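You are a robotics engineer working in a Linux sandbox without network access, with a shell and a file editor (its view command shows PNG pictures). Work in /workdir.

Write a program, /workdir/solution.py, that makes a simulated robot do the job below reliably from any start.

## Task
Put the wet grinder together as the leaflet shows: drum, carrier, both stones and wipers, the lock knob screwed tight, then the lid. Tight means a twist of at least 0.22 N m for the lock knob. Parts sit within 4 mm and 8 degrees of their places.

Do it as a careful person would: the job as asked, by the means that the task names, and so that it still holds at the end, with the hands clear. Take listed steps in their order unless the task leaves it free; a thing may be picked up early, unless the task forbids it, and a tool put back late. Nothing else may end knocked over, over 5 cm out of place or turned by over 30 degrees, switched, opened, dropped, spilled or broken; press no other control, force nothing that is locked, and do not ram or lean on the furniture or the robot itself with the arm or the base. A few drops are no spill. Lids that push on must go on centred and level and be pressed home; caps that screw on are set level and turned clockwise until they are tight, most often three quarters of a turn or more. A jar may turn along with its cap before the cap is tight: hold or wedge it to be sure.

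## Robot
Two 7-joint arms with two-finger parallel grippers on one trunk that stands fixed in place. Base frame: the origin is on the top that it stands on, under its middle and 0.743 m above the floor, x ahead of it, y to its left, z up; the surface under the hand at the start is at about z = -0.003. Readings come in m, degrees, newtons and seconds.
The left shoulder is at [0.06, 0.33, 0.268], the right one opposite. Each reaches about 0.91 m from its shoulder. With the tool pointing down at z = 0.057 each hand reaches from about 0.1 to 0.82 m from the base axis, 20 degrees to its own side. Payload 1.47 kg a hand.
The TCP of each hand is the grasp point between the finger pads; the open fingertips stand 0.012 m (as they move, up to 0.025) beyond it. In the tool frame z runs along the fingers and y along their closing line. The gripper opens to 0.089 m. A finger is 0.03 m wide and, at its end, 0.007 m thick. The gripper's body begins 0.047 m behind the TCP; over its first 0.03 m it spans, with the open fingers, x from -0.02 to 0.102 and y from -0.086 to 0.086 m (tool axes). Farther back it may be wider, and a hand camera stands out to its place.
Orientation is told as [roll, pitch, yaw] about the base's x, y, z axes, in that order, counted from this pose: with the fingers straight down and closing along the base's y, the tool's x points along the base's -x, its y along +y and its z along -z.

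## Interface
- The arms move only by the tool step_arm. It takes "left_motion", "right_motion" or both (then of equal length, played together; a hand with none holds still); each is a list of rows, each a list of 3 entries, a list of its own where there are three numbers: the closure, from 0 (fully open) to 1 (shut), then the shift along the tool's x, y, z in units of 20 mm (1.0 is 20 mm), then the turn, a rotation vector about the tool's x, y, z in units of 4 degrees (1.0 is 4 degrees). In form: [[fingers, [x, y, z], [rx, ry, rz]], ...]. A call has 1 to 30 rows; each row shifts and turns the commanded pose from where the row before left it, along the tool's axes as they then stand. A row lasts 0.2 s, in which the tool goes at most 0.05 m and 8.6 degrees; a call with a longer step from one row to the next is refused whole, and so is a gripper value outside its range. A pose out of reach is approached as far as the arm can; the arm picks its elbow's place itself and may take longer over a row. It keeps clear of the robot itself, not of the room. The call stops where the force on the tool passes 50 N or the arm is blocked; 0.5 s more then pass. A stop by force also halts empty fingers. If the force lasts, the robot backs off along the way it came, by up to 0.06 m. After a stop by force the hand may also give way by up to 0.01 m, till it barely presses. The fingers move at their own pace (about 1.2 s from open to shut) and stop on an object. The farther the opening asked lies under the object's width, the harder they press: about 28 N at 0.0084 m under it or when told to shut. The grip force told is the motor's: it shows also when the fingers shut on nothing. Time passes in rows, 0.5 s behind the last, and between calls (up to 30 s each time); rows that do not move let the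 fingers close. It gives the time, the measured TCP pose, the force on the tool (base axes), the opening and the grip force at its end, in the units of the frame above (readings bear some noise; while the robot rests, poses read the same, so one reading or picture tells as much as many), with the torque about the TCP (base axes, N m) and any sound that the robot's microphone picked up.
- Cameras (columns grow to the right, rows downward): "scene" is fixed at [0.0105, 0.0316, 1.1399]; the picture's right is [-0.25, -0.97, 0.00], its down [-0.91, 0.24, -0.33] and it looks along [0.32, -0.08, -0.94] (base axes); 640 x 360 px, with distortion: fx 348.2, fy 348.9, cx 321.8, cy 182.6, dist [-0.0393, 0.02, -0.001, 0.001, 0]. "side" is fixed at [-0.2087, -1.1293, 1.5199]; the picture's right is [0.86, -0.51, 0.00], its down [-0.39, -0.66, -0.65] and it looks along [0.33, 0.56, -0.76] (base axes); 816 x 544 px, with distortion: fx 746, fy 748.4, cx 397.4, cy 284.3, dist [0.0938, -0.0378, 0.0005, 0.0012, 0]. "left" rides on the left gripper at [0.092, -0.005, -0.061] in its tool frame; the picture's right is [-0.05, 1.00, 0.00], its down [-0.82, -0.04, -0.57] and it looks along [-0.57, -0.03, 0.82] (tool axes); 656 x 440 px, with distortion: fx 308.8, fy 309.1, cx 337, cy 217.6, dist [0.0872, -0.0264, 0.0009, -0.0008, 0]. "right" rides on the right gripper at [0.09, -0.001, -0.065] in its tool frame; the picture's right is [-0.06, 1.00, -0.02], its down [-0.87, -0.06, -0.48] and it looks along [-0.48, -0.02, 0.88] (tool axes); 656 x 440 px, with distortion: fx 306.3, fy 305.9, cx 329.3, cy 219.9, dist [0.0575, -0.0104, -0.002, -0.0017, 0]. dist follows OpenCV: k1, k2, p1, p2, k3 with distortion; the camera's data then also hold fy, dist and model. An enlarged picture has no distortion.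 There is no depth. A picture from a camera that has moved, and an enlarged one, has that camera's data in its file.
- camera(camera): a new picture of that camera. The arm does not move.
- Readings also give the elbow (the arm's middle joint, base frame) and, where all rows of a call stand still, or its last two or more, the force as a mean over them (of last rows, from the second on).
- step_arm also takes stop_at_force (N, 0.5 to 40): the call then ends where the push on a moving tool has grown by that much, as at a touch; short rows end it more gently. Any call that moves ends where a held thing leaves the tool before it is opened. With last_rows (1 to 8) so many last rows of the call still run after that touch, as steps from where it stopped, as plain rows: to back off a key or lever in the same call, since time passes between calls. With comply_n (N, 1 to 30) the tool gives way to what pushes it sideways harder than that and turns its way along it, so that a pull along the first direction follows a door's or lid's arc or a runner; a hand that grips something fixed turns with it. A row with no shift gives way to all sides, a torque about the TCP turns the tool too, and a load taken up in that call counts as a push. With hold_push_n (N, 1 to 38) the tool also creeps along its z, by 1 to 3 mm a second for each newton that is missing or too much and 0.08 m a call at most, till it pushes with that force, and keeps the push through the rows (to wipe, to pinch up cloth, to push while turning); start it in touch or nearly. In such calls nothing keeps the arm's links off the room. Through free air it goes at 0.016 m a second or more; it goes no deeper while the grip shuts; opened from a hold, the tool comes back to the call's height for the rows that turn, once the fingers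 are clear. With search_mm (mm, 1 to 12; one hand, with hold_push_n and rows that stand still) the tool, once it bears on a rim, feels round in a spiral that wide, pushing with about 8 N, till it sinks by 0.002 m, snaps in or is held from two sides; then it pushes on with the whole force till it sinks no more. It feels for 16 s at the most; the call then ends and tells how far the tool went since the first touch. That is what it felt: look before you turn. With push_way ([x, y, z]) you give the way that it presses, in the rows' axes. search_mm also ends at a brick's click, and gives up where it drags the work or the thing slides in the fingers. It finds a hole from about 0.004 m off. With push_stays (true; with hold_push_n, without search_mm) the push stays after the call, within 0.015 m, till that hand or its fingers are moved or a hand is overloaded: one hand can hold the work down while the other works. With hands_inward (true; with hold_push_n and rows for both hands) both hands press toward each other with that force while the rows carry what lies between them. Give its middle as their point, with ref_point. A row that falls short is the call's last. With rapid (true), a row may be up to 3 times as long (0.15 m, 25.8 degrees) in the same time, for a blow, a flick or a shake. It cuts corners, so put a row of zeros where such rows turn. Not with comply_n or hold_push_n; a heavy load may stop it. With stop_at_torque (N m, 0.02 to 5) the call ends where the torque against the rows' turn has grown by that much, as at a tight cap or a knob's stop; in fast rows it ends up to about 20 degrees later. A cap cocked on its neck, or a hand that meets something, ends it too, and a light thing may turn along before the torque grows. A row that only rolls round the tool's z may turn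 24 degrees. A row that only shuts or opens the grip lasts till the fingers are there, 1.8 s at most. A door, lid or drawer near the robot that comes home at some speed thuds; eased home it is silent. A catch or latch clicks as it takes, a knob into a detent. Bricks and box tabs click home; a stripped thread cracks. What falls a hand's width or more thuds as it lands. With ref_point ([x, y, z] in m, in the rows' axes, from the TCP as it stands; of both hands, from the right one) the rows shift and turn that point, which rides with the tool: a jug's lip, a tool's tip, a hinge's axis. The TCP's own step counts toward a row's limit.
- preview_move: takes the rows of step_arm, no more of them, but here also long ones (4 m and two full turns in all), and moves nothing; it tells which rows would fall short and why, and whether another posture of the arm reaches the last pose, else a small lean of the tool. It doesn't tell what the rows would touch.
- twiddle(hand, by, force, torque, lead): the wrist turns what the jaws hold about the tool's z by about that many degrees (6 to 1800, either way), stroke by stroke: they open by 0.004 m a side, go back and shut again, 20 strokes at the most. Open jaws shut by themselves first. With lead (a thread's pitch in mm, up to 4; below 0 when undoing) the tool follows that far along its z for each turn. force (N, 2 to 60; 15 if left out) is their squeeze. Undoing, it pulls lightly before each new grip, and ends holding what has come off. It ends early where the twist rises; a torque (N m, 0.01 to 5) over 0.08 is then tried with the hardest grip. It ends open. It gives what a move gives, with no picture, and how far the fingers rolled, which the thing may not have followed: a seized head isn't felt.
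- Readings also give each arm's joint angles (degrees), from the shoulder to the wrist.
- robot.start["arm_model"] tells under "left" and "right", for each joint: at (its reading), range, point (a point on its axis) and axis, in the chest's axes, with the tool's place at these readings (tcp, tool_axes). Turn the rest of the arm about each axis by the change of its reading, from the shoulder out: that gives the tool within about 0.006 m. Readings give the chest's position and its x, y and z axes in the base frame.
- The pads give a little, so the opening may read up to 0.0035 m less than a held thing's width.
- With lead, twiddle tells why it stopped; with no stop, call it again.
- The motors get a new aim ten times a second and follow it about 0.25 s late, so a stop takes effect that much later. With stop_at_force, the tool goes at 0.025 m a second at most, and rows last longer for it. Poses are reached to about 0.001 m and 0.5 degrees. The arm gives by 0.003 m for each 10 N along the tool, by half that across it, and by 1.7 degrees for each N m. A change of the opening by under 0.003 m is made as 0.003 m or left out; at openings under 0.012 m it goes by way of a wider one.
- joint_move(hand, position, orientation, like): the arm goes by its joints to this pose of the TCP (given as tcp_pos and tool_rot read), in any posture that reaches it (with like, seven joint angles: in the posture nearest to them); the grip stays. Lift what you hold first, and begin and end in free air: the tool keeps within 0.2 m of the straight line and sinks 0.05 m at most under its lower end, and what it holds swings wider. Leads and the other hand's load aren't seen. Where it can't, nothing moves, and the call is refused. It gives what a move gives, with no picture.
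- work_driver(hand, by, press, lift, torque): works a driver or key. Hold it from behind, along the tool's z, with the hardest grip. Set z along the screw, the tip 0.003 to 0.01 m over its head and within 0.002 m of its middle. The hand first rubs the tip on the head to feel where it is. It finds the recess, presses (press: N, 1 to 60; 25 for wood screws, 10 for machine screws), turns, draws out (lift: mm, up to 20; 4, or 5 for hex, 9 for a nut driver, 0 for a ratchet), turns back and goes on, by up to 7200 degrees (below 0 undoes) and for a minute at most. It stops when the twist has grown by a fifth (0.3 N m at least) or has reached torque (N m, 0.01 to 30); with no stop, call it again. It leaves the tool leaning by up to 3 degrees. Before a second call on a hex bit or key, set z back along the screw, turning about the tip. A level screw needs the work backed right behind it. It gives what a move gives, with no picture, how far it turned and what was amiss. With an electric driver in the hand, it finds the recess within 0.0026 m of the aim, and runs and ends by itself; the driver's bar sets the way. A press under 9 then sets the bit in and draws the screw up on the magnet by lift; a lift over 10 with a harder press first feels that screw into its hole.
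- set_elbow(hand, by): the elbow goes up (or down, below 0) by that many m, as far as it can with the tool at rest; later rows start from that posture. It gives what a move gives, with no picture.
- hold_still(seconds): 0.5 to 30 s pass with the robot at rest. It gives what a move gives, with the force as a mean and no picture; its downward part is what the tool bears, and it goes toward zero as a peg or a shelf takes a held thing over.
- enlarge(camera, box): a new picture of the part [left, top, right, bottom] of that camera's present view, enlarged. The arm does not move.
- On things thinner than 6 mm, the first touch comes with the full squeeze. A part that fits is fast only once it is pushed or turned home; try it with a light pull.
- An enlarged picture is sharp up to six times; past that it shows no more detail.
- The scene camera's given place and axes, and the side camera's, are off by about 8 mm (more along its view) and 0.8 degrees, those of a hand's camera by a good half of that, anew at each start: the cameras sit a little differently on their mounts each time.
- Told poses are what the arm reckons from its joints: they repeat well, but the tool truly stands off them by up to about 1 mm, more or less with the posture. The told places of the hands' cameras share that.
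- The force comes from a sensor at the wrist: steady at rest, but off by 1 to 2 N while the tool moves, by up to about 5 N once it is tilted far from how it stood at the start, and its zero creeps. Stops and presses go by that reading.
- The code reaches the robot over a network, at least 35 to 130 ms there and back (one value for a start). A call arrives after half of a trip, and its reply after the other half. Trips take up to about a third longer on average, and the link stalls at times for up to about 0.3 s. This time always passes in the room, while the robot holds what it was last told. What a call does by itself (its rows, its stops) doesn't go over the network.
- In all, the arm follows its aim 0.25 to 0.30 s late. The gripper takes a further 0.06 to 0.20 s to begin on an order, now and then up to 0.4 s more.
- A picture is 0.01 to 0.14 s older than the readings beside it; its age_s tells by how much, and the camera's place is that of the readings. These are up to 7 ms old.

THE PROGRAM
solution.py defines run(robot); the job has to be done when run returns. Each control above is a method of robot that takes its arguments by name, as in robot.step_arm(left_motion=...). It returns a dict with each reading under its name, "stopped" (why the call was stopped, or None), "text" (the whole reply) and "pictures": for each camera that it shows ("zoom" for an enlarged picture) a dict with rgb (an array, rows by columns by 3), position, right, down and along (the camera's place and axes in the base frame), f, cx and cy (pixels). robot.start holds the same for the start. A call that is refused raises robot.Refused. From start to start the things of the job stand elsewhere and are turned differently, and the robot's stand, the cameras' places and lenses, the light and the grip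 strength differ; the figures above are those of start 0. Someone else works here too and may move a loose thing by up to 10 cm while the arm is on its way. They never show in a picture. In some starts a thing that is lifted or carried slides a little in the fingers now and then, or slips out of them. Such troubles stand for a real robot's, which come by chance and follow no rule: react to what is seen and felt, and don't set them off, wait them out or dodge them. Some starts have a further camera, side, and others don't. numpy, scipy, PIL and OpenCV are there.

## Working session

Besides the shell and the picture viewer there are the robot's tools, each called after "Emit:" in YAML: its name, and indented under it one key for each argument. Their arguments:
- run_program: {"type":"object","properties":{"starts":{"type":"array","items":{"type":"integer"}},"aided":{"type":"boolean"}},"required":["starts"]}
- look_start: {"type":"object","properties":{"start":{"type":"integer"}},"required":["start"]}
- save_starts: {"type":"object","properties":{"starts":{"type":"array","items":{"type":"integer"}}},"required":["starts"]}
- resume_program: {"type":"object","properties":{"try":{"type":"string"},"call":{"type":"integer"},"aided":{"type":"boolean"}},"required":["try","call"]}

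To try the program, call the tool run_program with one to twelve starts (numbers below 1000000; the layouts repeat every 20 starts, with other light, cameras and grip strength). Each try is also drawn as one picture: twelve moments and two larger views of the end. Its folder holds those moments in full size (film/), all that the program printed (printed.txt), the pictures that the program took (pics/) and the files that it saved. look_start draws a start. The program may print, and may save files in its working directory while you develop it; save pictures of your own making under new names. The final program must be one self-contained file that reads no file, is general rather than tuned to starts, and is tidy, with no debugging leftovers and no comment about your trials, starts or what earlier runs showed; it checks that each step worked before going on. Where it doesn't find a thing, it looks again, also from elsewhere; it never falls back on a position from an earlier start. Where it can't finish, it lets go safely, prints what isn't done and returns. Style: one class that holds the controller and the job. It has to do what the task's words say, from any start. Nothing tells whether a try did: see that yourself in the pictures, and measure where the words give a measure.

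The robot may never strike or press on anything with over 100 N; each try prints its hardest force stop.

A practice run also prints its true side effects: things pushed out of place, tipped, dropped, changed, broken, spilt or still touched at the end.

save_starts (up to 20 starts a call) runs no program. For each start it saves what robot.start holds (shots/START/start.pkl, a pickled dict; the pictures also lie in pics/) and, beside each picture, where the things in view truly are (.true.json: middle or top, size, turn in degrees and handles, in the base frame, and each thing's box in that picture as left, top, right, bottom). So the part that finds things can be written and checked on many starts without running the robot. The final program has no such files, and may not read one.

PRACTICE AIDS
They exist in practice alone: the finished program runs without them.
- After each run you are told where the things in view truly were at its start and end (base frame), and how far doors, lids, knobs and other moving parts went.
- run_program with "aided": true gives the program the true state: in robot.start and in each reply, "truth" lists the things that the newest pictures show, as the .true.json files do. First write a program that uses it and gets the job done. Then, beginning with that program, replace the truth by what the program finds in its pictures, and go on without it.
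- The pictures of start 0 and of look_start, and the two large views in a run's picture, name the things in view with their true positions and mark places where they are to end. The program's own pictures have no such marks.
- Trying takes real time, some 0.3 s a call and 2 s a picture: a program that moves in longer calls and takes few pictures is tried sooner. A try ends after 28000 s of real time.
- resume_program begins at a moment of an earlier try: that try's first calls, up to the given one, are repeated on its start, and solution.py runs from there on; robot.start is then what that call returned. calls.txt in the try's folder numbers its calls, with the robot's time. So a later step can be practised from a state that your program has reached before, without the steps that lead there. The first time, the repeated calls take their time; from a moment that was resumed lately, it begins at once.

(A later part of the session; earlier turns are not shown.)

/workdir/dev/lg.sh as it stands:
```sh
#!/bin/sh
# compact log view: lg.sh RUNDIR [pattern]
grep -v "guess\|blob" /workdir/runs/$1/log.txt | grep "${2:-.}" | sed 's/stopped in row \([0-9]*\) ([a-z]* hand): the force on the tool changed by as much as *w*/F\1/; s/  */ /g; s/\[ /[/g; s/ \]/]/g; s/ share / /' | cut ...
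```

```bash
cd /workdir && for r in runs/051_*; do echo $r; dev/lg.sh $(basename $r) . 150 | sed -n '/== install/,$p' | grep -v "found \(lid\|knob\|wiper\|stone\|holder\|carrier\)\|real\|== inst" | head -14; done
```

```text
runs/051_start200
[116] wall grips 0.8966 [array([0.42, -2.66, 0.1 , 167.66, 0. , 0.]), array([0.61, 51.4 , 0.1 , 113.6 , 0. , 0.])]
[123] v009 measure drum 0.15 [0.12 -0. -0.03 -0.14 0.09 -0.9]
[123] MISHAP the drum is no longer where it was
[181] v017 rejected drum 0.24 [546.58 233.48 41.56 24.89 -1.07]
[205] v018 found drum 0.88 [555.91 196.93 -2.54 0.07 1.02]
[207] plan drum left puts 0.4622 22.0995 38.0995 [0.51 -15.03 0.07 76.05 -0. 0.]
[210] v019 measure drum 0.92 [-0.09 0.08 -0.54 0.13 -0.06 -0.]
[212] descended None [0.83 0.16 -0.09] [32.9, 21.6, -18.5, 117.7, 9.7, 42.1, -110.5]
[214] felt tube 21.8
[217] felt tube 22.1
[220] felt tube 21.1
[224] grip 20.8 22.0995 28.2 [0.9, -0.2, -0.1]
[225] v020 hold drum 0.87 [0.29 0.13 -0.27 0.05 -0.01 -0.05]
[226] lifted 20.5 [1.0, 0.2, -8.8] None
runs/051_start203
[120] wall grips 3.6564 [array([0.49, 14.28, 0.1 , 165.72, 0. , 0.]), array([0.75, 52. , 0.1 , 128. , -35.46, -27.7])]
[127] v009 measure drum 0.84 [-0.4 -0.04 -0.57 -0.03 -0.01 -0.]
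[133] pinched [(5.8, [-2.1, -2.0, 1.7]), (7.2, [2.1, 4.5, 0.4])]
[138] v010 hold drum 0.77 [0.61 -0.83 1.36 0.65 -0.11 -0.39]
[140] threaded 0 [-2.49 -0.76 109.35] [(5.8, [-0.6, -2.5, -5.7]), (6.8, [0.9, 2.8, -3.9])]
[142] threaded 1 [-1.5 0.15 86.91] [(5.8, [-1.4, -2.4, -4.7]), (6.8, [3.3, 4.3, -5.1])]
[144] threaded 2 [-1.41 -0.72 79.54] [(5.8, [-2.8, -3.0, -6.0]), (7.2, [3.3, 3.5, -4.2])]
[146] threaded 3 [-1.46 0.46 33.45] [(5.8, [-1.8, -2.0, -5.4]), (7.2, [2.6, 2.4, -4.7])]
[148] threaded 4 [-2.02 -0.02 32.57] [(5.8, [-1.6, -2.6, -5.6]), (6.8, [2.8, 3.2, -4.0])]
[150] threaded 5 [0.2 -0.41 1.11] [(5.8, [-2.9, -1.1, -1.9]), (6.8, [4.0, 2.0, -0.6])]
[161] v011 found drum 0.81 [359.74 97.42 73.21 0.02 -0.09]
runs/051_start208
[113] wall grips 1.5505 [array([0.51, -21.27, 0.1 , 171.27, -2.28, -14.83]), array([0.49, 38.82, 0.1 , 111.18, 0. , 0.])]
[120] v009 measure drum 0.77 [-0.48 -0.33 0. -0. 0.06 -0.]
[125] pinched [(4.3, [-0.8, -1.3, 0.0]), (3.7, [0.1, 0.2, 0.3])]
[130] v010 hold drum 0.69 [0.76 -0.52 0.06 0.1 -0.08 0.18]
[134] threaded 0 [-0.56 1.02 1.34] [(4.3, [-0.3, -1.3, -5.4]), (3.7, [0.2, 2.0, -4.2])]
[146] v011 found drum 0.82 [436.62 -236.56 70.41 0.1 -1.41]
runs/051_start212
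[128] wall grips 0.9832 [array([0.39, -12.97, 0.11, 162.97, 0. , 0.]), array([0.49, 54.79, 0.11, 95.21, 0. , 0.])]
[136] v008 measure drum 0.11 [0.5 1.35 -0.27 0.1 -0.06 0.23]
[136] MISHAP the drum is no longer where it was
[198] v016 found drum 0.80 [333.54 180.78 -8.26 0.14 -2.13]
[200] plan drum left puts 0.6429 25.5667 41.5667 [0.31 -28.61 0.07 146.47 -0. 0.]
[203] v017 measure drum 0.65 [0.44 -0.24 -0.45 0.09 -0.06 0.08]
[205] descended None [-0.22 -0.01 -0.15] [35.2, -13.5, -7.0, 160.2, -3.5, 33.1, -30.8]
[207] felt tube 24.9
[210] felt tube 25.5
[213] felt tube 24.9
[217] grip 23.5 25.5667 24.3 [0.1, 0.8, -0.1]
[218] v018 hold drum 0.72 [-0.29 -0.02 -0.2 -0.05 -0.09 0.02]
[219] lifted 23.5 [-0.2, 0.0, -13.4] None
[220] v019 hold drum 0.77 [0.43 0.27 0.37 0.13 0.12 0.03]
runs/051_start214
[120] wall grips 2.0593 [array([0.41, 17.72, 0.09, 177.28, 0. , 0.]), array([0.75, 55.03, 0.09, 139.97, -28.94, -34.46])]
[128] v010 measure drum 0.77 [-0.3 0.09 -0.06 -0.05 -0.19 -0.38]
[133] pinched [(3.6, [-2.2, -2.2, 0.5]), (6.8, [0.9, 2.5, -0.1])]
[138] v011 hold drum 0.76 [0.67 -1.29 0.93 0.71 0.1 -0.73]
[140] threaded 0 [-1.11 -0.4 80.68] [(3.6, [-1.0, -1.5, -5.3]), (6.8, [1.0, 2.5, -4.0])]
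[142] threaded 1 [-0.94 -0.33 81.83] [(3.6, [-2.2, -1.4, -5.0]), (6.8, [3.2, 5.3, -5.2])]
[144] threaded 2 [-0.25 -1.85 85.88] [(3.6, [-2.1, -3.9, -5.4]), (6.8, [1.4, 3.7, -3.0])]
[146] threaded 3 [-1. -0.51 62.58] [(3.6, [-2.2, -1.7, -5.1]), (6.8, [1.3, 4.7, -4.3])]
[148] threaded 4 [-1.47 -0.6 64.63] [(3.6, [-1.6, -0.8, -6.1]), (6.8, [2.1, 2.6, -3.9])]
[150] threaded 5 [-1.01 -0.71 66.63] [(3.6, [-2.7, -1.1, -6.1]), (6.5, [1.1, 2.4, -3.4])]
[153] threaded 6 [1.07 -0.22 0.48] [(3.6, [-1.8, -0.2, -2.1]), (6.5, [1.3, 0.9, -1.2])]
[164] v012 found drum 0.80 [339.4 71.81 66.07 0.28 0.13]
runs/051_start215
[118] wall grips 1.7197 [array([0.46, 0.13, 0.09, 209.87, 0. , 0.]), array([0.74, 42.81, 0.09, 167.19, -6.65, -29.25])]
[125] unwound [85.6, -19.1, -40.1, 129.9, -32.6, 40.9, 35.5]
[129] v009 measure drum 0.22 [0.93 0.27 -0.4 0.19 -0.25 1.19]
[129] MISHAP the drum is no longer where it was
[189] v017 rejected drum 0.27 [613.7 280.9 6.93 4.33 1.77]
[211] v018 found drum 0.80 [623.13 295.48 -8.57 0.17 1.27]
[213] plan drum left puts 1.0793 22.6418 38.6418 [0.56 -3.5 0.07 64.77 0. -0.]
[216] v019 measure drum 0.80 [0.01 -0.29 -0.77 0.17 -0.11 -0.01]
[218] descended None [-0.1 0.73 0.25] [-17.7, 31.6, 24.0, 104.7, -16.9, 47.2, -104.1]
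[220] felt tube 22.3
[223] felt tube 22.3
[226] felt tube 20.9
[230] grip 20.9 22.6418 24.0 [-0.2, -0.7, 0.1]
[231] v020 hold drum 0.71 [-0.04 0. -0.2 -0. -0.05 0.01]
runs/051_start218
[120] wall grips 1.6763 [array([0.41, 6.07, 0.1 , 203.93, 0. , 0.]), array([0.73, 46.94, 0.1 , 163.06, -8.74, -28.7])]
[127] v009 measure drum 0.86 [-0.62 0.32 -0.64 -0.08 0.09 -0.24]
[132] pinched [(5.5, [-0.7, -3.1, 1.1]), (6.5, [-0.3, 2.0, -2.7])]
[137] v010 hold drum 0.80 [-0.31 -0.47 0.7 0.57 -0.02 -0.07]
[141] threaded 0 [1.03 -0.08 1.18] [(5.5, [-0.2, -3.0, -0.2]), (6.5, [0.5, 3.5, -7.2])]
[152] v011 found drum 0.84 [284.6 123.87 73.89 0.09 -1.41]
runs/051_start417
[117] MISHAP the drum is out of reach for two hands
[178] v016 found drum 0.84 [567.18 343.99 -4.99 0. -1.75]
[180] plan drum left puts 0.3424 24.4527 40.4527 [0.51 1.57 0.08 86.68 0. 0.]
[183] v017 measure drum 0.83 [-0.12 0.27 -0.74 0.14 -0.11 -0.16]
[185] descended None [-1.22 0.35 -0.29] [42.8, 27.7, -47.1, 118.1, 28.0, 45.8, -113.1]
[187] felt tube 23.6
[190] felt tube 24.0
[193] felt tube 24.4
[197] grip 22.8 24.4527 25.0 [-0.4, 0.1, 0.3]
[198] v018 hold drum 0.73 [0.21 0.26 -0.32 -0.02 -0.05 -0.05]
[199] lifted 22.8 [0.0, 0.2, -11.2] None
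[200] v019 hold drum 0.76 [0.02 -0.18 0.2 0.21 0.14 0.25]
[203] v020 hold drum 0.76 [0.19 0.16 4.99 -0.35 0.2 0.21]
[207] lowered drum 0.0 F8 [-0.1 0.21 0.6] [-0.3, 0.2, -10.8] [0.01, -0.06, 0.04]
```

```bash
cd /workdir; ls; ls dev | head -100; ls runs | tail -20
```

```text
dev
pics
runs
shots
solution.py
start0
bad2_carrier4.pkl
bad2_drum2.pkl
bad2_knob1.pkl
bad2_stone2.pkl
bad2_wiper1.pkl
bad2_wiper2.pkl
bad2_wiper3.pkl
bad2_wiper4.pkl
bad2_wiper99.pkl
bad_knob.pkl
bad_stone.pkl
bad_wiper.pkl
body.py
body2.py
body2_pre_heave.py
body2_v2.py
body2_v3.py
body_pre_heave.py
body_v1.py
body_v2.py
body_v3.py
build.sh
c1.py
cal.pkl
car.pkl
collect_tail.py
core.py
core_ij.py
core_v1.py
det.py
dv.py
dv_ij.py
ed.py
exp_head.py
final.py
final_v1.py
final_v2.py
g_car.py
g_fing.py
g_grip.py
g_left.py
g_left2.py
he_left.pkl
hook_cmd.py
hook_dr.py
hook_drop.py
hook_exp.py
hook_tmp.py
hook_ts.py
hook_two.py
hook_uw.py
j1.py
j2.py
j3.py
j4.py
lay.py
lg.sh
lib0.py
m.png
m2.png
m3.png
mc.py
mc1.txt
mc2.py
mc2.txt
mont.py
o0.txt
o1.txt
off.py
p1.py
plans0.pkl
plans1.pkl
probe.py
resume.py
scenes0.png
scenes1.png
shape.py
shapes.py
shapes_v1.py
showdata.py
t1.py
t10.py
t11.py
t12.py
t13.py
t14.py
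t15.py
t16.py
t17.py
t18.py
t19.py
t2.py
t20.py
t21.py
t22.py
t23.py
t3.py
t4.py
t5.py
t6.py
044_start413
044_start414
044_start415
044_start416
044_start417
044_start418
045_start407
046_start407
047_start407
048_start407
049_start407
050_start407
051_start200
051_start203
051_start208
051_start212
051_start214
051_start215
051_start218
051_start417
```

```bash
cd /workdir/dev && python final.py && wc -l ../solution.py && cat final.py
```

```text
1682 lines
1682 ../solution.py
# builds the final solution.py: no dev tail, no note/show lines
import re,ast
src=''.join(open('/workdir/dev/'+f).read() for f in ('core.py','shapes.py','body.py','body2.py'))
out=[l for l in src.splitlines() if not re.match(r'\s*(note|show)\(',l)]
txt='\n'.join(out).rstrip()+'\n'; tree=ast.parse(txt)
open('/workdir/solution.py','w').write(txt)
for n,l in enumerate(out,1):
    if len(l)>120 or re.search(r'\b(note|show)\(',l): print(n,len(l),l.strip())
names={}
for x in ast.walk(tree):
    for k in (getattr(x,'id',None),getattr(x,'attr',None)):
        if k and isinstance(getattr(x,'ctx',None),ast.Load): names[k]=1
for x in ast.walk(tree):
    if isinstance(x,ast.FunctionDef):
        if x.name not in names and x.name!='__init__': print('unused def',x.name)
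        loads={y.id for y in ast.walk(x) if isinstance(y,ast.Name) and isinstance(y.ctx,ast.Load)}
        st={y.id for y in ast.walk(x) if isinstance(y,ast.Name) and isinstance(y.ctx,ast.Store)}|{a.arg for a in x.args.args}
        if st-loads-{'_','self'}: print('unused in',x.name,st-loads-{'_','self'})
print(len(out),'lines')
```

```bash
cd /workdir; cp solution.py dev/final_v3.py; sed -n 1,420p solution.py
```

```text
"""Assembles a table-top wet grinder: drum, carrier, stones, wipers, lock knob and lid.

Every part is found in the hand cameras by fitting the edges of its shape to the picture.
Shapes are given in mm at nominal size; the size of the actual set is measured on the base.
"""
from contextlib import suppress
from functools import cache
from itertools import combinations_with_replacement, islice, product
from types import SimpleNamespace as Bag

import cv2
import numpy as np
from scipy.spatial import ConvexHull
from scipy.spatial.transform import Rotation

# ---------------------------------------------------------------- poses

DOWN = np.diag([-1.0, 1.0, -1.0])
UP = np.array([0.0, 0.0, 1.0])


def rot(degrees):
    return Rotation.from_rotvec(degrees, degrees=True).as_matrix()


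def rotvec(R):
    return Rotation.from_matrix(R[:3, :3]).as_rotvec(degrees=True)


def pose(R=np.eye(3), p=(0, 0, 0)):
    T = np.eye(4)
    T[:3, :3], T[:3, 3] = R, p
    return T


def shift(x=0.0, y=0.0, z=0.0):
    return pose(p=(x, y, z))


def turn(x=0.0, y=0.0, z=0.0):
    return pose(rot([x, y, z]))


def nudge(step):
    """The pose for a shift in mm and a turn in degrees."""
    return pose(rot(step[3:6]), np.asarray(step[:3]) / 1000)


def sized(scale):
    return np.diag([scale, scale, scale, 1.0])


def inv(T):
    return np.linalg.inv(T)


def apply(T, points):
    return np.asarray(points) @ T[:3, :3].T + T[:3, 3]


def norm(v):
    return np.linalg.norm(v, axis=-1)


def heading(v):
    return np.degrees(np.arctan2(v[1], v[0]))


def angle(a, b):
    return np.degrees(np.arctan2(norm(np.cross(a, b)), a @ b))


def wrap(degrees, period=360.0):
    return (degrees + period / 2) % period - period / 2


def align(a, b):
    """The smallest rotation that takes direction a to direction b."""
    axis = np.cross(a, b)
    return rot(axis / max(norm(axis), 1e-12) * angle(a, b))


def between(A, B, share):
    D = inv(A) @ B
    return A @ pose(rot(rotvec(D) * share), D[:3, 3] * share)


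def facing(yaw, lean=(0, 0, 0)):
    """The tool pointing down, turned by yaw and then leaned by a rotation vector."""
    return rot(lean) @ rot([0, 0, yaw]) @ DOWN


def lattice(*axes):
    return np.stack(np.meshgrid(*axes, indexing="ij"), -1).reshape(-1, len(axes))


# ---------------------------------------------------------------- shapes

def box(x0, x1, y0, y1, z0, z1):
    return np.array([[x, y, z] for x in (x0, x1) for y in (y0, y1) for z in (z0, z1)], float)


def lathe(profile, sides=48):
    a = np.arange(sides) * 2 * np.pi / sides
    return np.vstack([np.c_[r * np.cos(a), r * np.sin(a), np.full(sides, z)] for r, z in profile])


def slab(half_x, half_y, radii, levels, steps=4):
    """A rectangle with round corners at each (inset, z) of levels."""
    a = (np.arange(4)[:, None] + np.linspace(0, 1, steps + 1)).ravel() * np.pi / 2
    radius = np.repeat(np.broadcast_to(radii, 4), steps + 1)[:, None]
    middles = np.repeat([[1, 1], [-1, 1], [-1, -1], [1, -1]], steps + 1, 0) * ([half_x, half_y] - radius)
    return np.vstack([np.c_[middles + (radius - inset) * np.c_[np.cos(a), np.sin(a)], np.full(len(a), z)]
                      for inset, z in levels])


def extrude(outline_yz, x0, x1):
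    return np.array([[x, y, z] for x in (x0, x1) for y, z in outline_yz], float)


def paired(solids):
    """The solids and their copies half a turn about z."""
    return [*solids, *(solid * [-1, -1, 1] for solid in solids)]


def make_model(solids, loops=(), bulk=(), step=2.0):
    """Edge samples and faces of convex solids.

    Loops are closed lines on faces that look up. Bulk takes room and hides things, but is not fitted.
    """
    parts = [*solids, *bulk]
    corners = np.vstack([*parts, *loops])
    planes, edges, first = [], [], 0
    for k, solid in enumerate(parts):
        hull = ConvexHull(solid)
        faces = hull.equations
        planes.append(np.unique(np.round(faces, 5), axis=0))
        for f, (triangle, neighbours) in enumerate(zip(hull.simplices + first, hull.neighbors)):
            for c, g in enumerate(neighbours):
                if g > f and faces[f, :3] @ faces[g, :3] < 0.9999:
                    edges.append((triangle[c - 1], triangle[c - 2], k, *faces[f, :3], *faces[g, :3]))
        first += len(solid)
    for loop in loops:
        edges += [(first + c, first + (c + 1) % len(loop), -1, *UP, *UP) for c in range(len(loop))]
        first += len(loop)
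    edges = np.array(edges)
    i, j, owner = edges[:, :3].astype(int).T
    length = norm(corners[j] - corners[i])
    count = np.maximum(1, np.round(length / np.where(owner < len(solids), step, 4))).astype(int)
    e = np.repeat(np.arange(len(edges)), count)
    t = np.concatenate([(np.arange(n) + 0.5) / n for n in count])[:, None]
    points = corners[i[e]] * (1 - t) + corners[j[e]] * t
    shown = owner[e] < len(solids)
    for k, faces in enumerate(planes):
        shown &= ((points @ faces[:, :3].T + faces[:, 3]).max(1) > 0.05) | (owner[e] == k) | (owner[e] < 0)
    e = e[shown]
    return Bag(points=points[shown] / 1000, along=(corners[j[e]] - corners[i[e]]) / length[e, None],
               n1=edges[e, 3:6], n2=edges[e, 6:9], drawn=owner[e] < 0,
               weight=np.minimum(1, length[e] / count[e] / step), cloud=points / 1000, corners=corners / 1000,
               solids=[s / 1000 for s in parts], planes=[faces * [1, 1, 1, 0.001] for faces in planes],
               bounds=np.array([[s.min(0), s.max(0)] for s in parts]) / 1000)


def clearance(model, points, limit=0.02):
    """About how near the points come to the model, up to a limit; below zero inside."""
    points = points[((points > model.bounds.min((0, 1)) - limit) & (points < model.bounds.max((0, 1)) + limit)).all(1)]
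    for faces, (low, high) in zip(model.planes, model.bounds if len(points) else ()):
        near = points[((points > low - limit) & (points < high + limit)).all(1)]
        if len(near):
            limit = min(limit, (near @ faces[:, :3].T + faces[:, 3]).max(1).min())
        if limit < 0:
            break
    return limit


def hidden(model, eye, points):
    """Which sight lines from the eye to the points pass through the model."""
    ray = points - eye
    end = 1 - 0.0004 / norm(ray)
    hit = np.zeros(len(points), bool)
    for faces in model.planes:
        rate = ray @ faces[:, :3].T
        t = -(faces[:, :3] @ eye + faces[:, 3] + 0.00005) / np.where(np.abs(rate) < 1e-12, 1e-12, rate)
        enter, leave = np.where(rate < 0, t, 0).max(1), np.where(rate >= 0, t, 1e9).min(1)
        hit |= (0 < enter) & (enter < leave) & (enter < end)
    return hit


# ---------------------------------------------------------------- pictures

def camera_pose(picture):
    U, _, Vt = np.linalg.svd(np.c_[picture["right"], picture["down"], picture["along"]])
    return pose(U @ Vt, picture["position"])


def make_view(picture):
    return Bag(rgb=picture["rgb"], told=camera_pose(picture), f=picture["f"],
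               centre=np.array([picture["cx"], picture["cy"]]) - 0.5, screens=[],
               image=cv2.GaussianBlur(np.sqrt(picture["rgb"].astype(np.float32) / 255), (0, 0), 0.8))


def project(view, points):
    """Pixels of points that are given in the camera's frame."""
    return points[..., :2] / np.maximum(points[..., 2:], 1e-3) * view.f + view.centre


def inside(view, pixels, margin=3):
    return ((pixels > margin) & (pixels < np.array(view.rgb.shape[1::-1]) - 1 - margin)).all(-1)


def sample(image, pixels):
    pixels = pixels.astype(np.float32)
    return cv2.remap(image, pixels[..., 0], pixels[..., 1], cv2.INTER_LINEAR, borderMode=cv2.BORDER_REPLICATE)


def shrunk(view, factor):
    """A view at a lower resolution."""
    rgb = cv2.resize(view.rgb, None, fx=factor, fy=factor, interpolation=cv2.INTER_AREA)
    return Bag(**{**vars(view), "rgb": rgb, "f": view.f * factor, "centre": (view.centre + 0.5) * factor - 0.5})


def blur(image, sigma):
    return cv2.GaussianBlur(image, (0, 0), sigma)


def tint_map(rgb, weights):
    """A weighted sum of red less green, green less blue, brightness and speckle."""
    red, green, blue = np.log(rgb.astype(np.float32) + 4).transpose(2, 0, 1)
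    speckle = np.sqrt(np.abs(cv2.cornerMinEigenVal(green, 3)))
    return np.dstack([red - green, green - blue, green, speckle]) @ np.float32(weights)


def silhouette(view, solids, M, size):
    """The pixels that convex solids (M: solids to camera) cover in a picture of a size."""
    mask = np.zeros(size, np.uint8)
    for solid in solids:
        points = apply(M, solid)
        if points[:, 2].min() > 0.01:
            cv2.fillConvexPoly(mask, cv2.convexHull(np.int32(project(view, points) * 8)), 255, cv2.LINE_AA, 3)
    return mask.astype(np.float32) / 255


def outline(view, model, M):
    """The edge samples of a model (M: model to camera) that a view shows, their pixels and pixel normals."""
    eye = inv(M)[:3, 3]
    front1, front2 = (((eye - model.points) * n).sum(1) > 0 for n in (model.n1, model.n2))
    k = np.flatnonzero((front1 != front2) | (front1 & model.drawn))
    k = k[inside(view, project(view, apply(M, model.points[k])))]
    k = k[~hidden(model, eye, model.points[k])]
    for screen, to_screen in view.screens:
        k = k[~hidden(screen, to_screen[:3, 3], apply(to_screen @ M, model.points[k]))]
    pixels = project(view, apply(M, model.points[k]))
    tangent = project(view, apply(M, model.points[k] + model.along[k] * 1e-4)) - pixels
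    return k, pixels, tangent[:, ::-1] * [1, -1] / np.maximum(norm(tangent), 1e-9)[:, None]


def edge_offsets(image, pixels, normals, reach, margin):
    """How far along each normal the likeliest edge lies, and how strong it is.

    An edge counts only as far as it stands out from the calmer of its margins, so speckle does not.
    """
    count = int(np.ceil(reach))
    steps = np.arange(-count, count + 1)
    line = pixels[:, None] + np.arange(-count - margin - 3, count + margin + 4)[:, None] * normals[:, None]
    profile = sum(sample(image, line + a * normals[:, None, ::-1] * [1, -1]) for a in range(-2, 3)) / 5
    slope = norm(profile[:, 2:] - profile[:, :-2]) / 2
    k = np.arange(len(steps)) + margin + 2
    before, here, after = slope[:, k - 1], slope[:, k], slope[:, k + 1]
    total = np.pad(slope.cumsum(1), ((0, 0), (1, 0)))
    unrest = np.minimum(total[:, k - 2] - total[:, k - 2 - margin], total[:, k + 3 + margin] - total[:, k + 3]) / margin
    strength = np.maximum(0, here - 2.5 * np.maximum(0, unrest - 0.003))
    strength *= (here >= before) & (here > after) & (here > 0.004)
    best = np.arange(len(pixels)), (np.sqrt(strength) * np.exp(-1.1 * (steps / reach) ** 2)).argmax(1)
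    bend = np.minimum(before[best] - 2 * here[best] + after[best], -1e-9)
    return steps[best[1]] + np.clip(0.5 * (before[best] - after[best]) / bend, -1, 1), strength[best]


def narrowing(widest, narrowest):
    """Reaches for the rounds of a fit."""
    return [*np.geomspace(widest, narrowest, 2 + int(3.2 * np.log(widest / narrowest))), narrowest]


def fit(sights, place, spread, reaches):
    """Fits models to the edges in views.

    sights lists (view, model); place(x) gives each one's model-to-camera matrix; spread is how far each
    entry of x is expected to stray from zero; reaches tells, round by round, how many mm away edges are
    sought. Returns x and, for each sight, how much outline it shows and how much of that lies on an edge.
    """
    x, prior = np.zeros(len(spread)), np.diag(1 / np.asarray(spread, float) ** 2)
    for reach in reaches:
        shown, agreed = np.zeros((2, len(sights)))
        Ms = np.array(place(x))
        dMs = np.array([np.array(place(x + 1e-3 * e)) - Ms for e in np.eye(len(x))]) * 1e3
        rows = [np.zeros((0, len(x) + 2))]
        for n, ((view, model), M) in enumerate(zip(sights, Ms)):
            k, pixels, normals = outline(view, model, M)
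            if len(k) < 5:
                continue
            points = np.c_[model.points[k], np.ones(len(k))]
            seen = points @ M[:3].T
            per_mm = view.f / seen[:, 2].mean() / 1000
            window = max(1.5, reach * per_mm)
            offset, strength = edge_offsets(view.image, pixels, normals, window, 3 + int(4 * per_mm))
            lever = np.c_[normals, -(normals * seen[:, :2]).sum(1) / seen[:, 2]] * view.f / seen[:, 2:]
            jacobian = np.einsum("ka,jab,kb->kj", lever, dMs[:, n, :3], points, optimize=True)
            weight = 0.2 * np.minimum(1, strength / 0.02) * model.weight[k]
            rows.append(np.c_[jacobian * 3 / window, offset * 3 / window, weight])
            shown[n] = model.weight[k].sum()
            agreed[n] = model.weight[k] @ ((strength > 0.006) & (np.abs(offset) < 0.7 * window))
        rows = np.vstack(rows)
        A, b, step = rows[:, :-2], rows[:, -2], np.zeros(len(x))
        for harshness in (0.3, 0.3, 1, 1, 1):
            weighted = A.T * rows[:, -1] / (1 + harshness * (b - A @ step) ** 2)
            step = np.linalg.solve(weighted @ A + prior, weighted @ b - prior @ x)
        x = x + step
    return x, shown, agreed


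# ---------------------------------------------------------------- the parts and the robot

OPEN = 88.8  # the gripper's full opening


def base_model():
    flats = np.vstack([box(-x, x, -y, y, 153.5, 165.5) for x, y in ((3.95, 3.65), (5.35, 1.46))])
    panel = slab(68.16, 36.69, [32.7, 17.7, 17.7, 32.7], [(0, 106.6), (0, 108.65), (1.8, 110.45)]) + [0, 153.6, 0]
    return make_model(
        [lathe([(62.8, 64.3), (62.8, 71.3)], 32), lathe([(5.57, 71.3), (5.57, 153.5)], 16), flats,
         lathe([(3.68, 165.5), (3.68, 176.65), (2.33, 178)], 16), panel],
        bulk=[slab(99, 156, 50, [(0, 0), (0, 63)], 2) + [0, 57, 0],
              slab(80, 49, 25, [(0, 63), (0, 98), (8, 105)], 2) + [0, 153.6, 0]], step=1.5)


def drum_model():
    wall = lathe([(87, 0), (87, 106), (88, 0), (89, 106)], 24).reshape(4, 24, 3)
    return make_model(
        [lathe([(11.05, 10.6), (11.05, 78.2)], 24)],
        [lathe([(89.23, 106.3)], 64), lathe([(86.28, 106.3)], 64), lathe([(85.47, 10.6)], 64),
         lathe([(6.44, 78.2)], 24)],
        [lathe([(86, 0), (86, 10.5)], 24), *(wall[:, [k - 1, k]].reshape(-1, 3) for k in range(24))])


def carrier_model():
    half = [box(-19.92, 19.92, 25.97, 29.43, 0, 79.53), box(-72.8, 72.8, 25.97, 29.43, 0, 7.5),
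            box(-6.4, 6.4, 29.43, 42.1, 53, 66.4), box(-7.36, 7.36, 42.1, 74.42, 52.4, 67.06)]
    for x0, x1 in ((15.74, 20.28), (68.52, 73)):
        prong = extrude([(4.54, 0), (26.5, 0), (26.5, 13.7), (14.7, 35.5), (10.35, 35.5), (4.54, 26.4)], x0, x1)
        half += [prong, prong * [1, -1, 1], box(x0, x1, -4.54, 4.54, 0, 13.15)]
    hole = box(-6.04, 6.04, -4.19, 4.19, 79.53, 79.53)[[0, 2, 6, 4]]
    slot = box(-4.64, 4.64, 43.53, 73.19, 67.06, 67.06)[[0, 2, 6, 4]]
    return make_model([box(-11.97, 11.97, -25.97, 25.97, 67.5, 79.53), *paired(half)], [hole, *paired([slot])])


def stone_model():
    roller = lathe([(22.26, -20.88), (23.08, -20.06), (23.08, 20.06), (22.26, 20.88)], 32)
    axle = lathe([(3.61, -30.35), (3.61, 30.35)], 16)
    return make_model([roller[:, [2, 0, 1]], axle[:, [2, 0, 1]]], step=1.5)


def wiper_model():
    head = slab(6.44, 16.64, 1.62, [(1.62, -17.2), (0, -15.6), (0, -1.62), (1.62, 0)], 2)
    return make_model([head, box(-1.81, 1.81, -12, 12, -83, -16)], step=1.5)


def knob_model():
    lobes = np.radians(np.arange(6) * 60)[:, None]
    rim = (11.74 * np.exp(1j * lobes) + 5.8 * np.exp(1j * (lobes + np.radians([-30, -15, 0, 15, 30])))).ravel()
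    body = [np.c_[rim.real, rim.imag, np.full(len(rim), z)] for z in (6.86, 20.05)]
    return make_model([np.vstack([*body, lathe([(14.55, 21.93)], 24)])], bulk=[lathe([(9, 0), (9, 6.8)], 8)], step=1.0)


def lid_model():
    """The clear rim counts for little, since the drum's lip shows through it."""
    model = make_model([lathe([(90.64, 8.5), (90.64, 9)], 64), lathe([(11.04, 26.2), (8.34, 30.1)], 24),
                        lathe([(8.34, 30.1), (11.35, 43.3), (10.73, 44.7)], 24)],
                       bulk=[lathe([(82, 0), (82, 8.4)], 24)], step=1.5)
    model.weight[norm(model.points[:, :2]) > 0.05] *= 0.15
    return model


def holder_model():
    return make_model([box(-124.8, 124.8, -38.7, 38.7, 0, 10)],
                      bulk=[box(x - 8, x + 8, -20, 20, 10, 37) for x in (-55, -103.6)], step=4.0)


def fingertip(gap):
    """How far the fingertips stand beyond the TCP at an opening, both in mm."""
    return np.sqrt(55 ** 2 - (gap / 2 - 9) ** 2) - 29.7


@cache
def hand_model(gap):
    """The gripper with its camera in the tool's frame, at an opening in mm."""
    y, tip = gap / 2, fingertip(gap)

    def plate(half, y0, y1, end, corner):
        return slab(half, 20, corner, [(0, y + y0), (0, y + y1)], 3)[:, [0, 2, 1]] + [0, 0, tip + end - 20]

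    def link(outline_yz):
        swing = rot([-np.degrees(np.arcsin((y - 9) / 55)), 0, 0])
        return extrude(outline_yz, -1, 1) @ swing.T

    side = [plate(14.64, 0, 1.95, -1.28, 2.7), plate(15.9, 1.95, 6.9, 0, 3.8), plate(7.7, 6.9, 14, -10.3, 2)]
    links = [box(-16, 16, y - 0.1, y + 7, tip - 42, tip - 34),
             extrude(np.add([(7, -30), (14, -30), (33, -58), (27, -68), (4, -50)], [y, tip]), -8, 8),
             link([(-6, -5), (20, 5), (29, 44), (22, 55), (-6, 60)]) * [7, 1, 1] + [0, 35, -90.9],
             link([(-6, -5), (6, -5), (6, 61), (-6, 61)]) * [16, 1, 1] + [0, 20, -75.9]]
    body = [np.vstack([box(-24, 24, -30, 30, -60, -47), box(-30, 30, -50, 50, -100, -80), lathe([(40, -150)], 8)]),
            box(-57, -30, -18, 18, -121, -83), box(76, 113, -24, 24, -102, -60), box(30, 100, -16, 16, -150, -100),
            lathe([(48, -150), (85, -210), (85, -300)], 8)]
    return make_model(paired(side), bulk=[*paired(links), *body], step=1.0)


def stand_model():
    """The camera pole and the feet of the arms, in the base frame."""
    foot = [lathe([(66, 0), (66, 20), (58, 200)], 12), box(-75, 75, -75, 75, 0, 6)]
    return make_model([], bulk=[lathe([(55, 0), (55, 90)], 12), box(-120, 66, -30, 30, 80, 120),
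                                box(-150, 24, -24, 24, 120, 600),
                                *(solid + [60, y, 0] for solid in foot for y in (-330, 330))])
```

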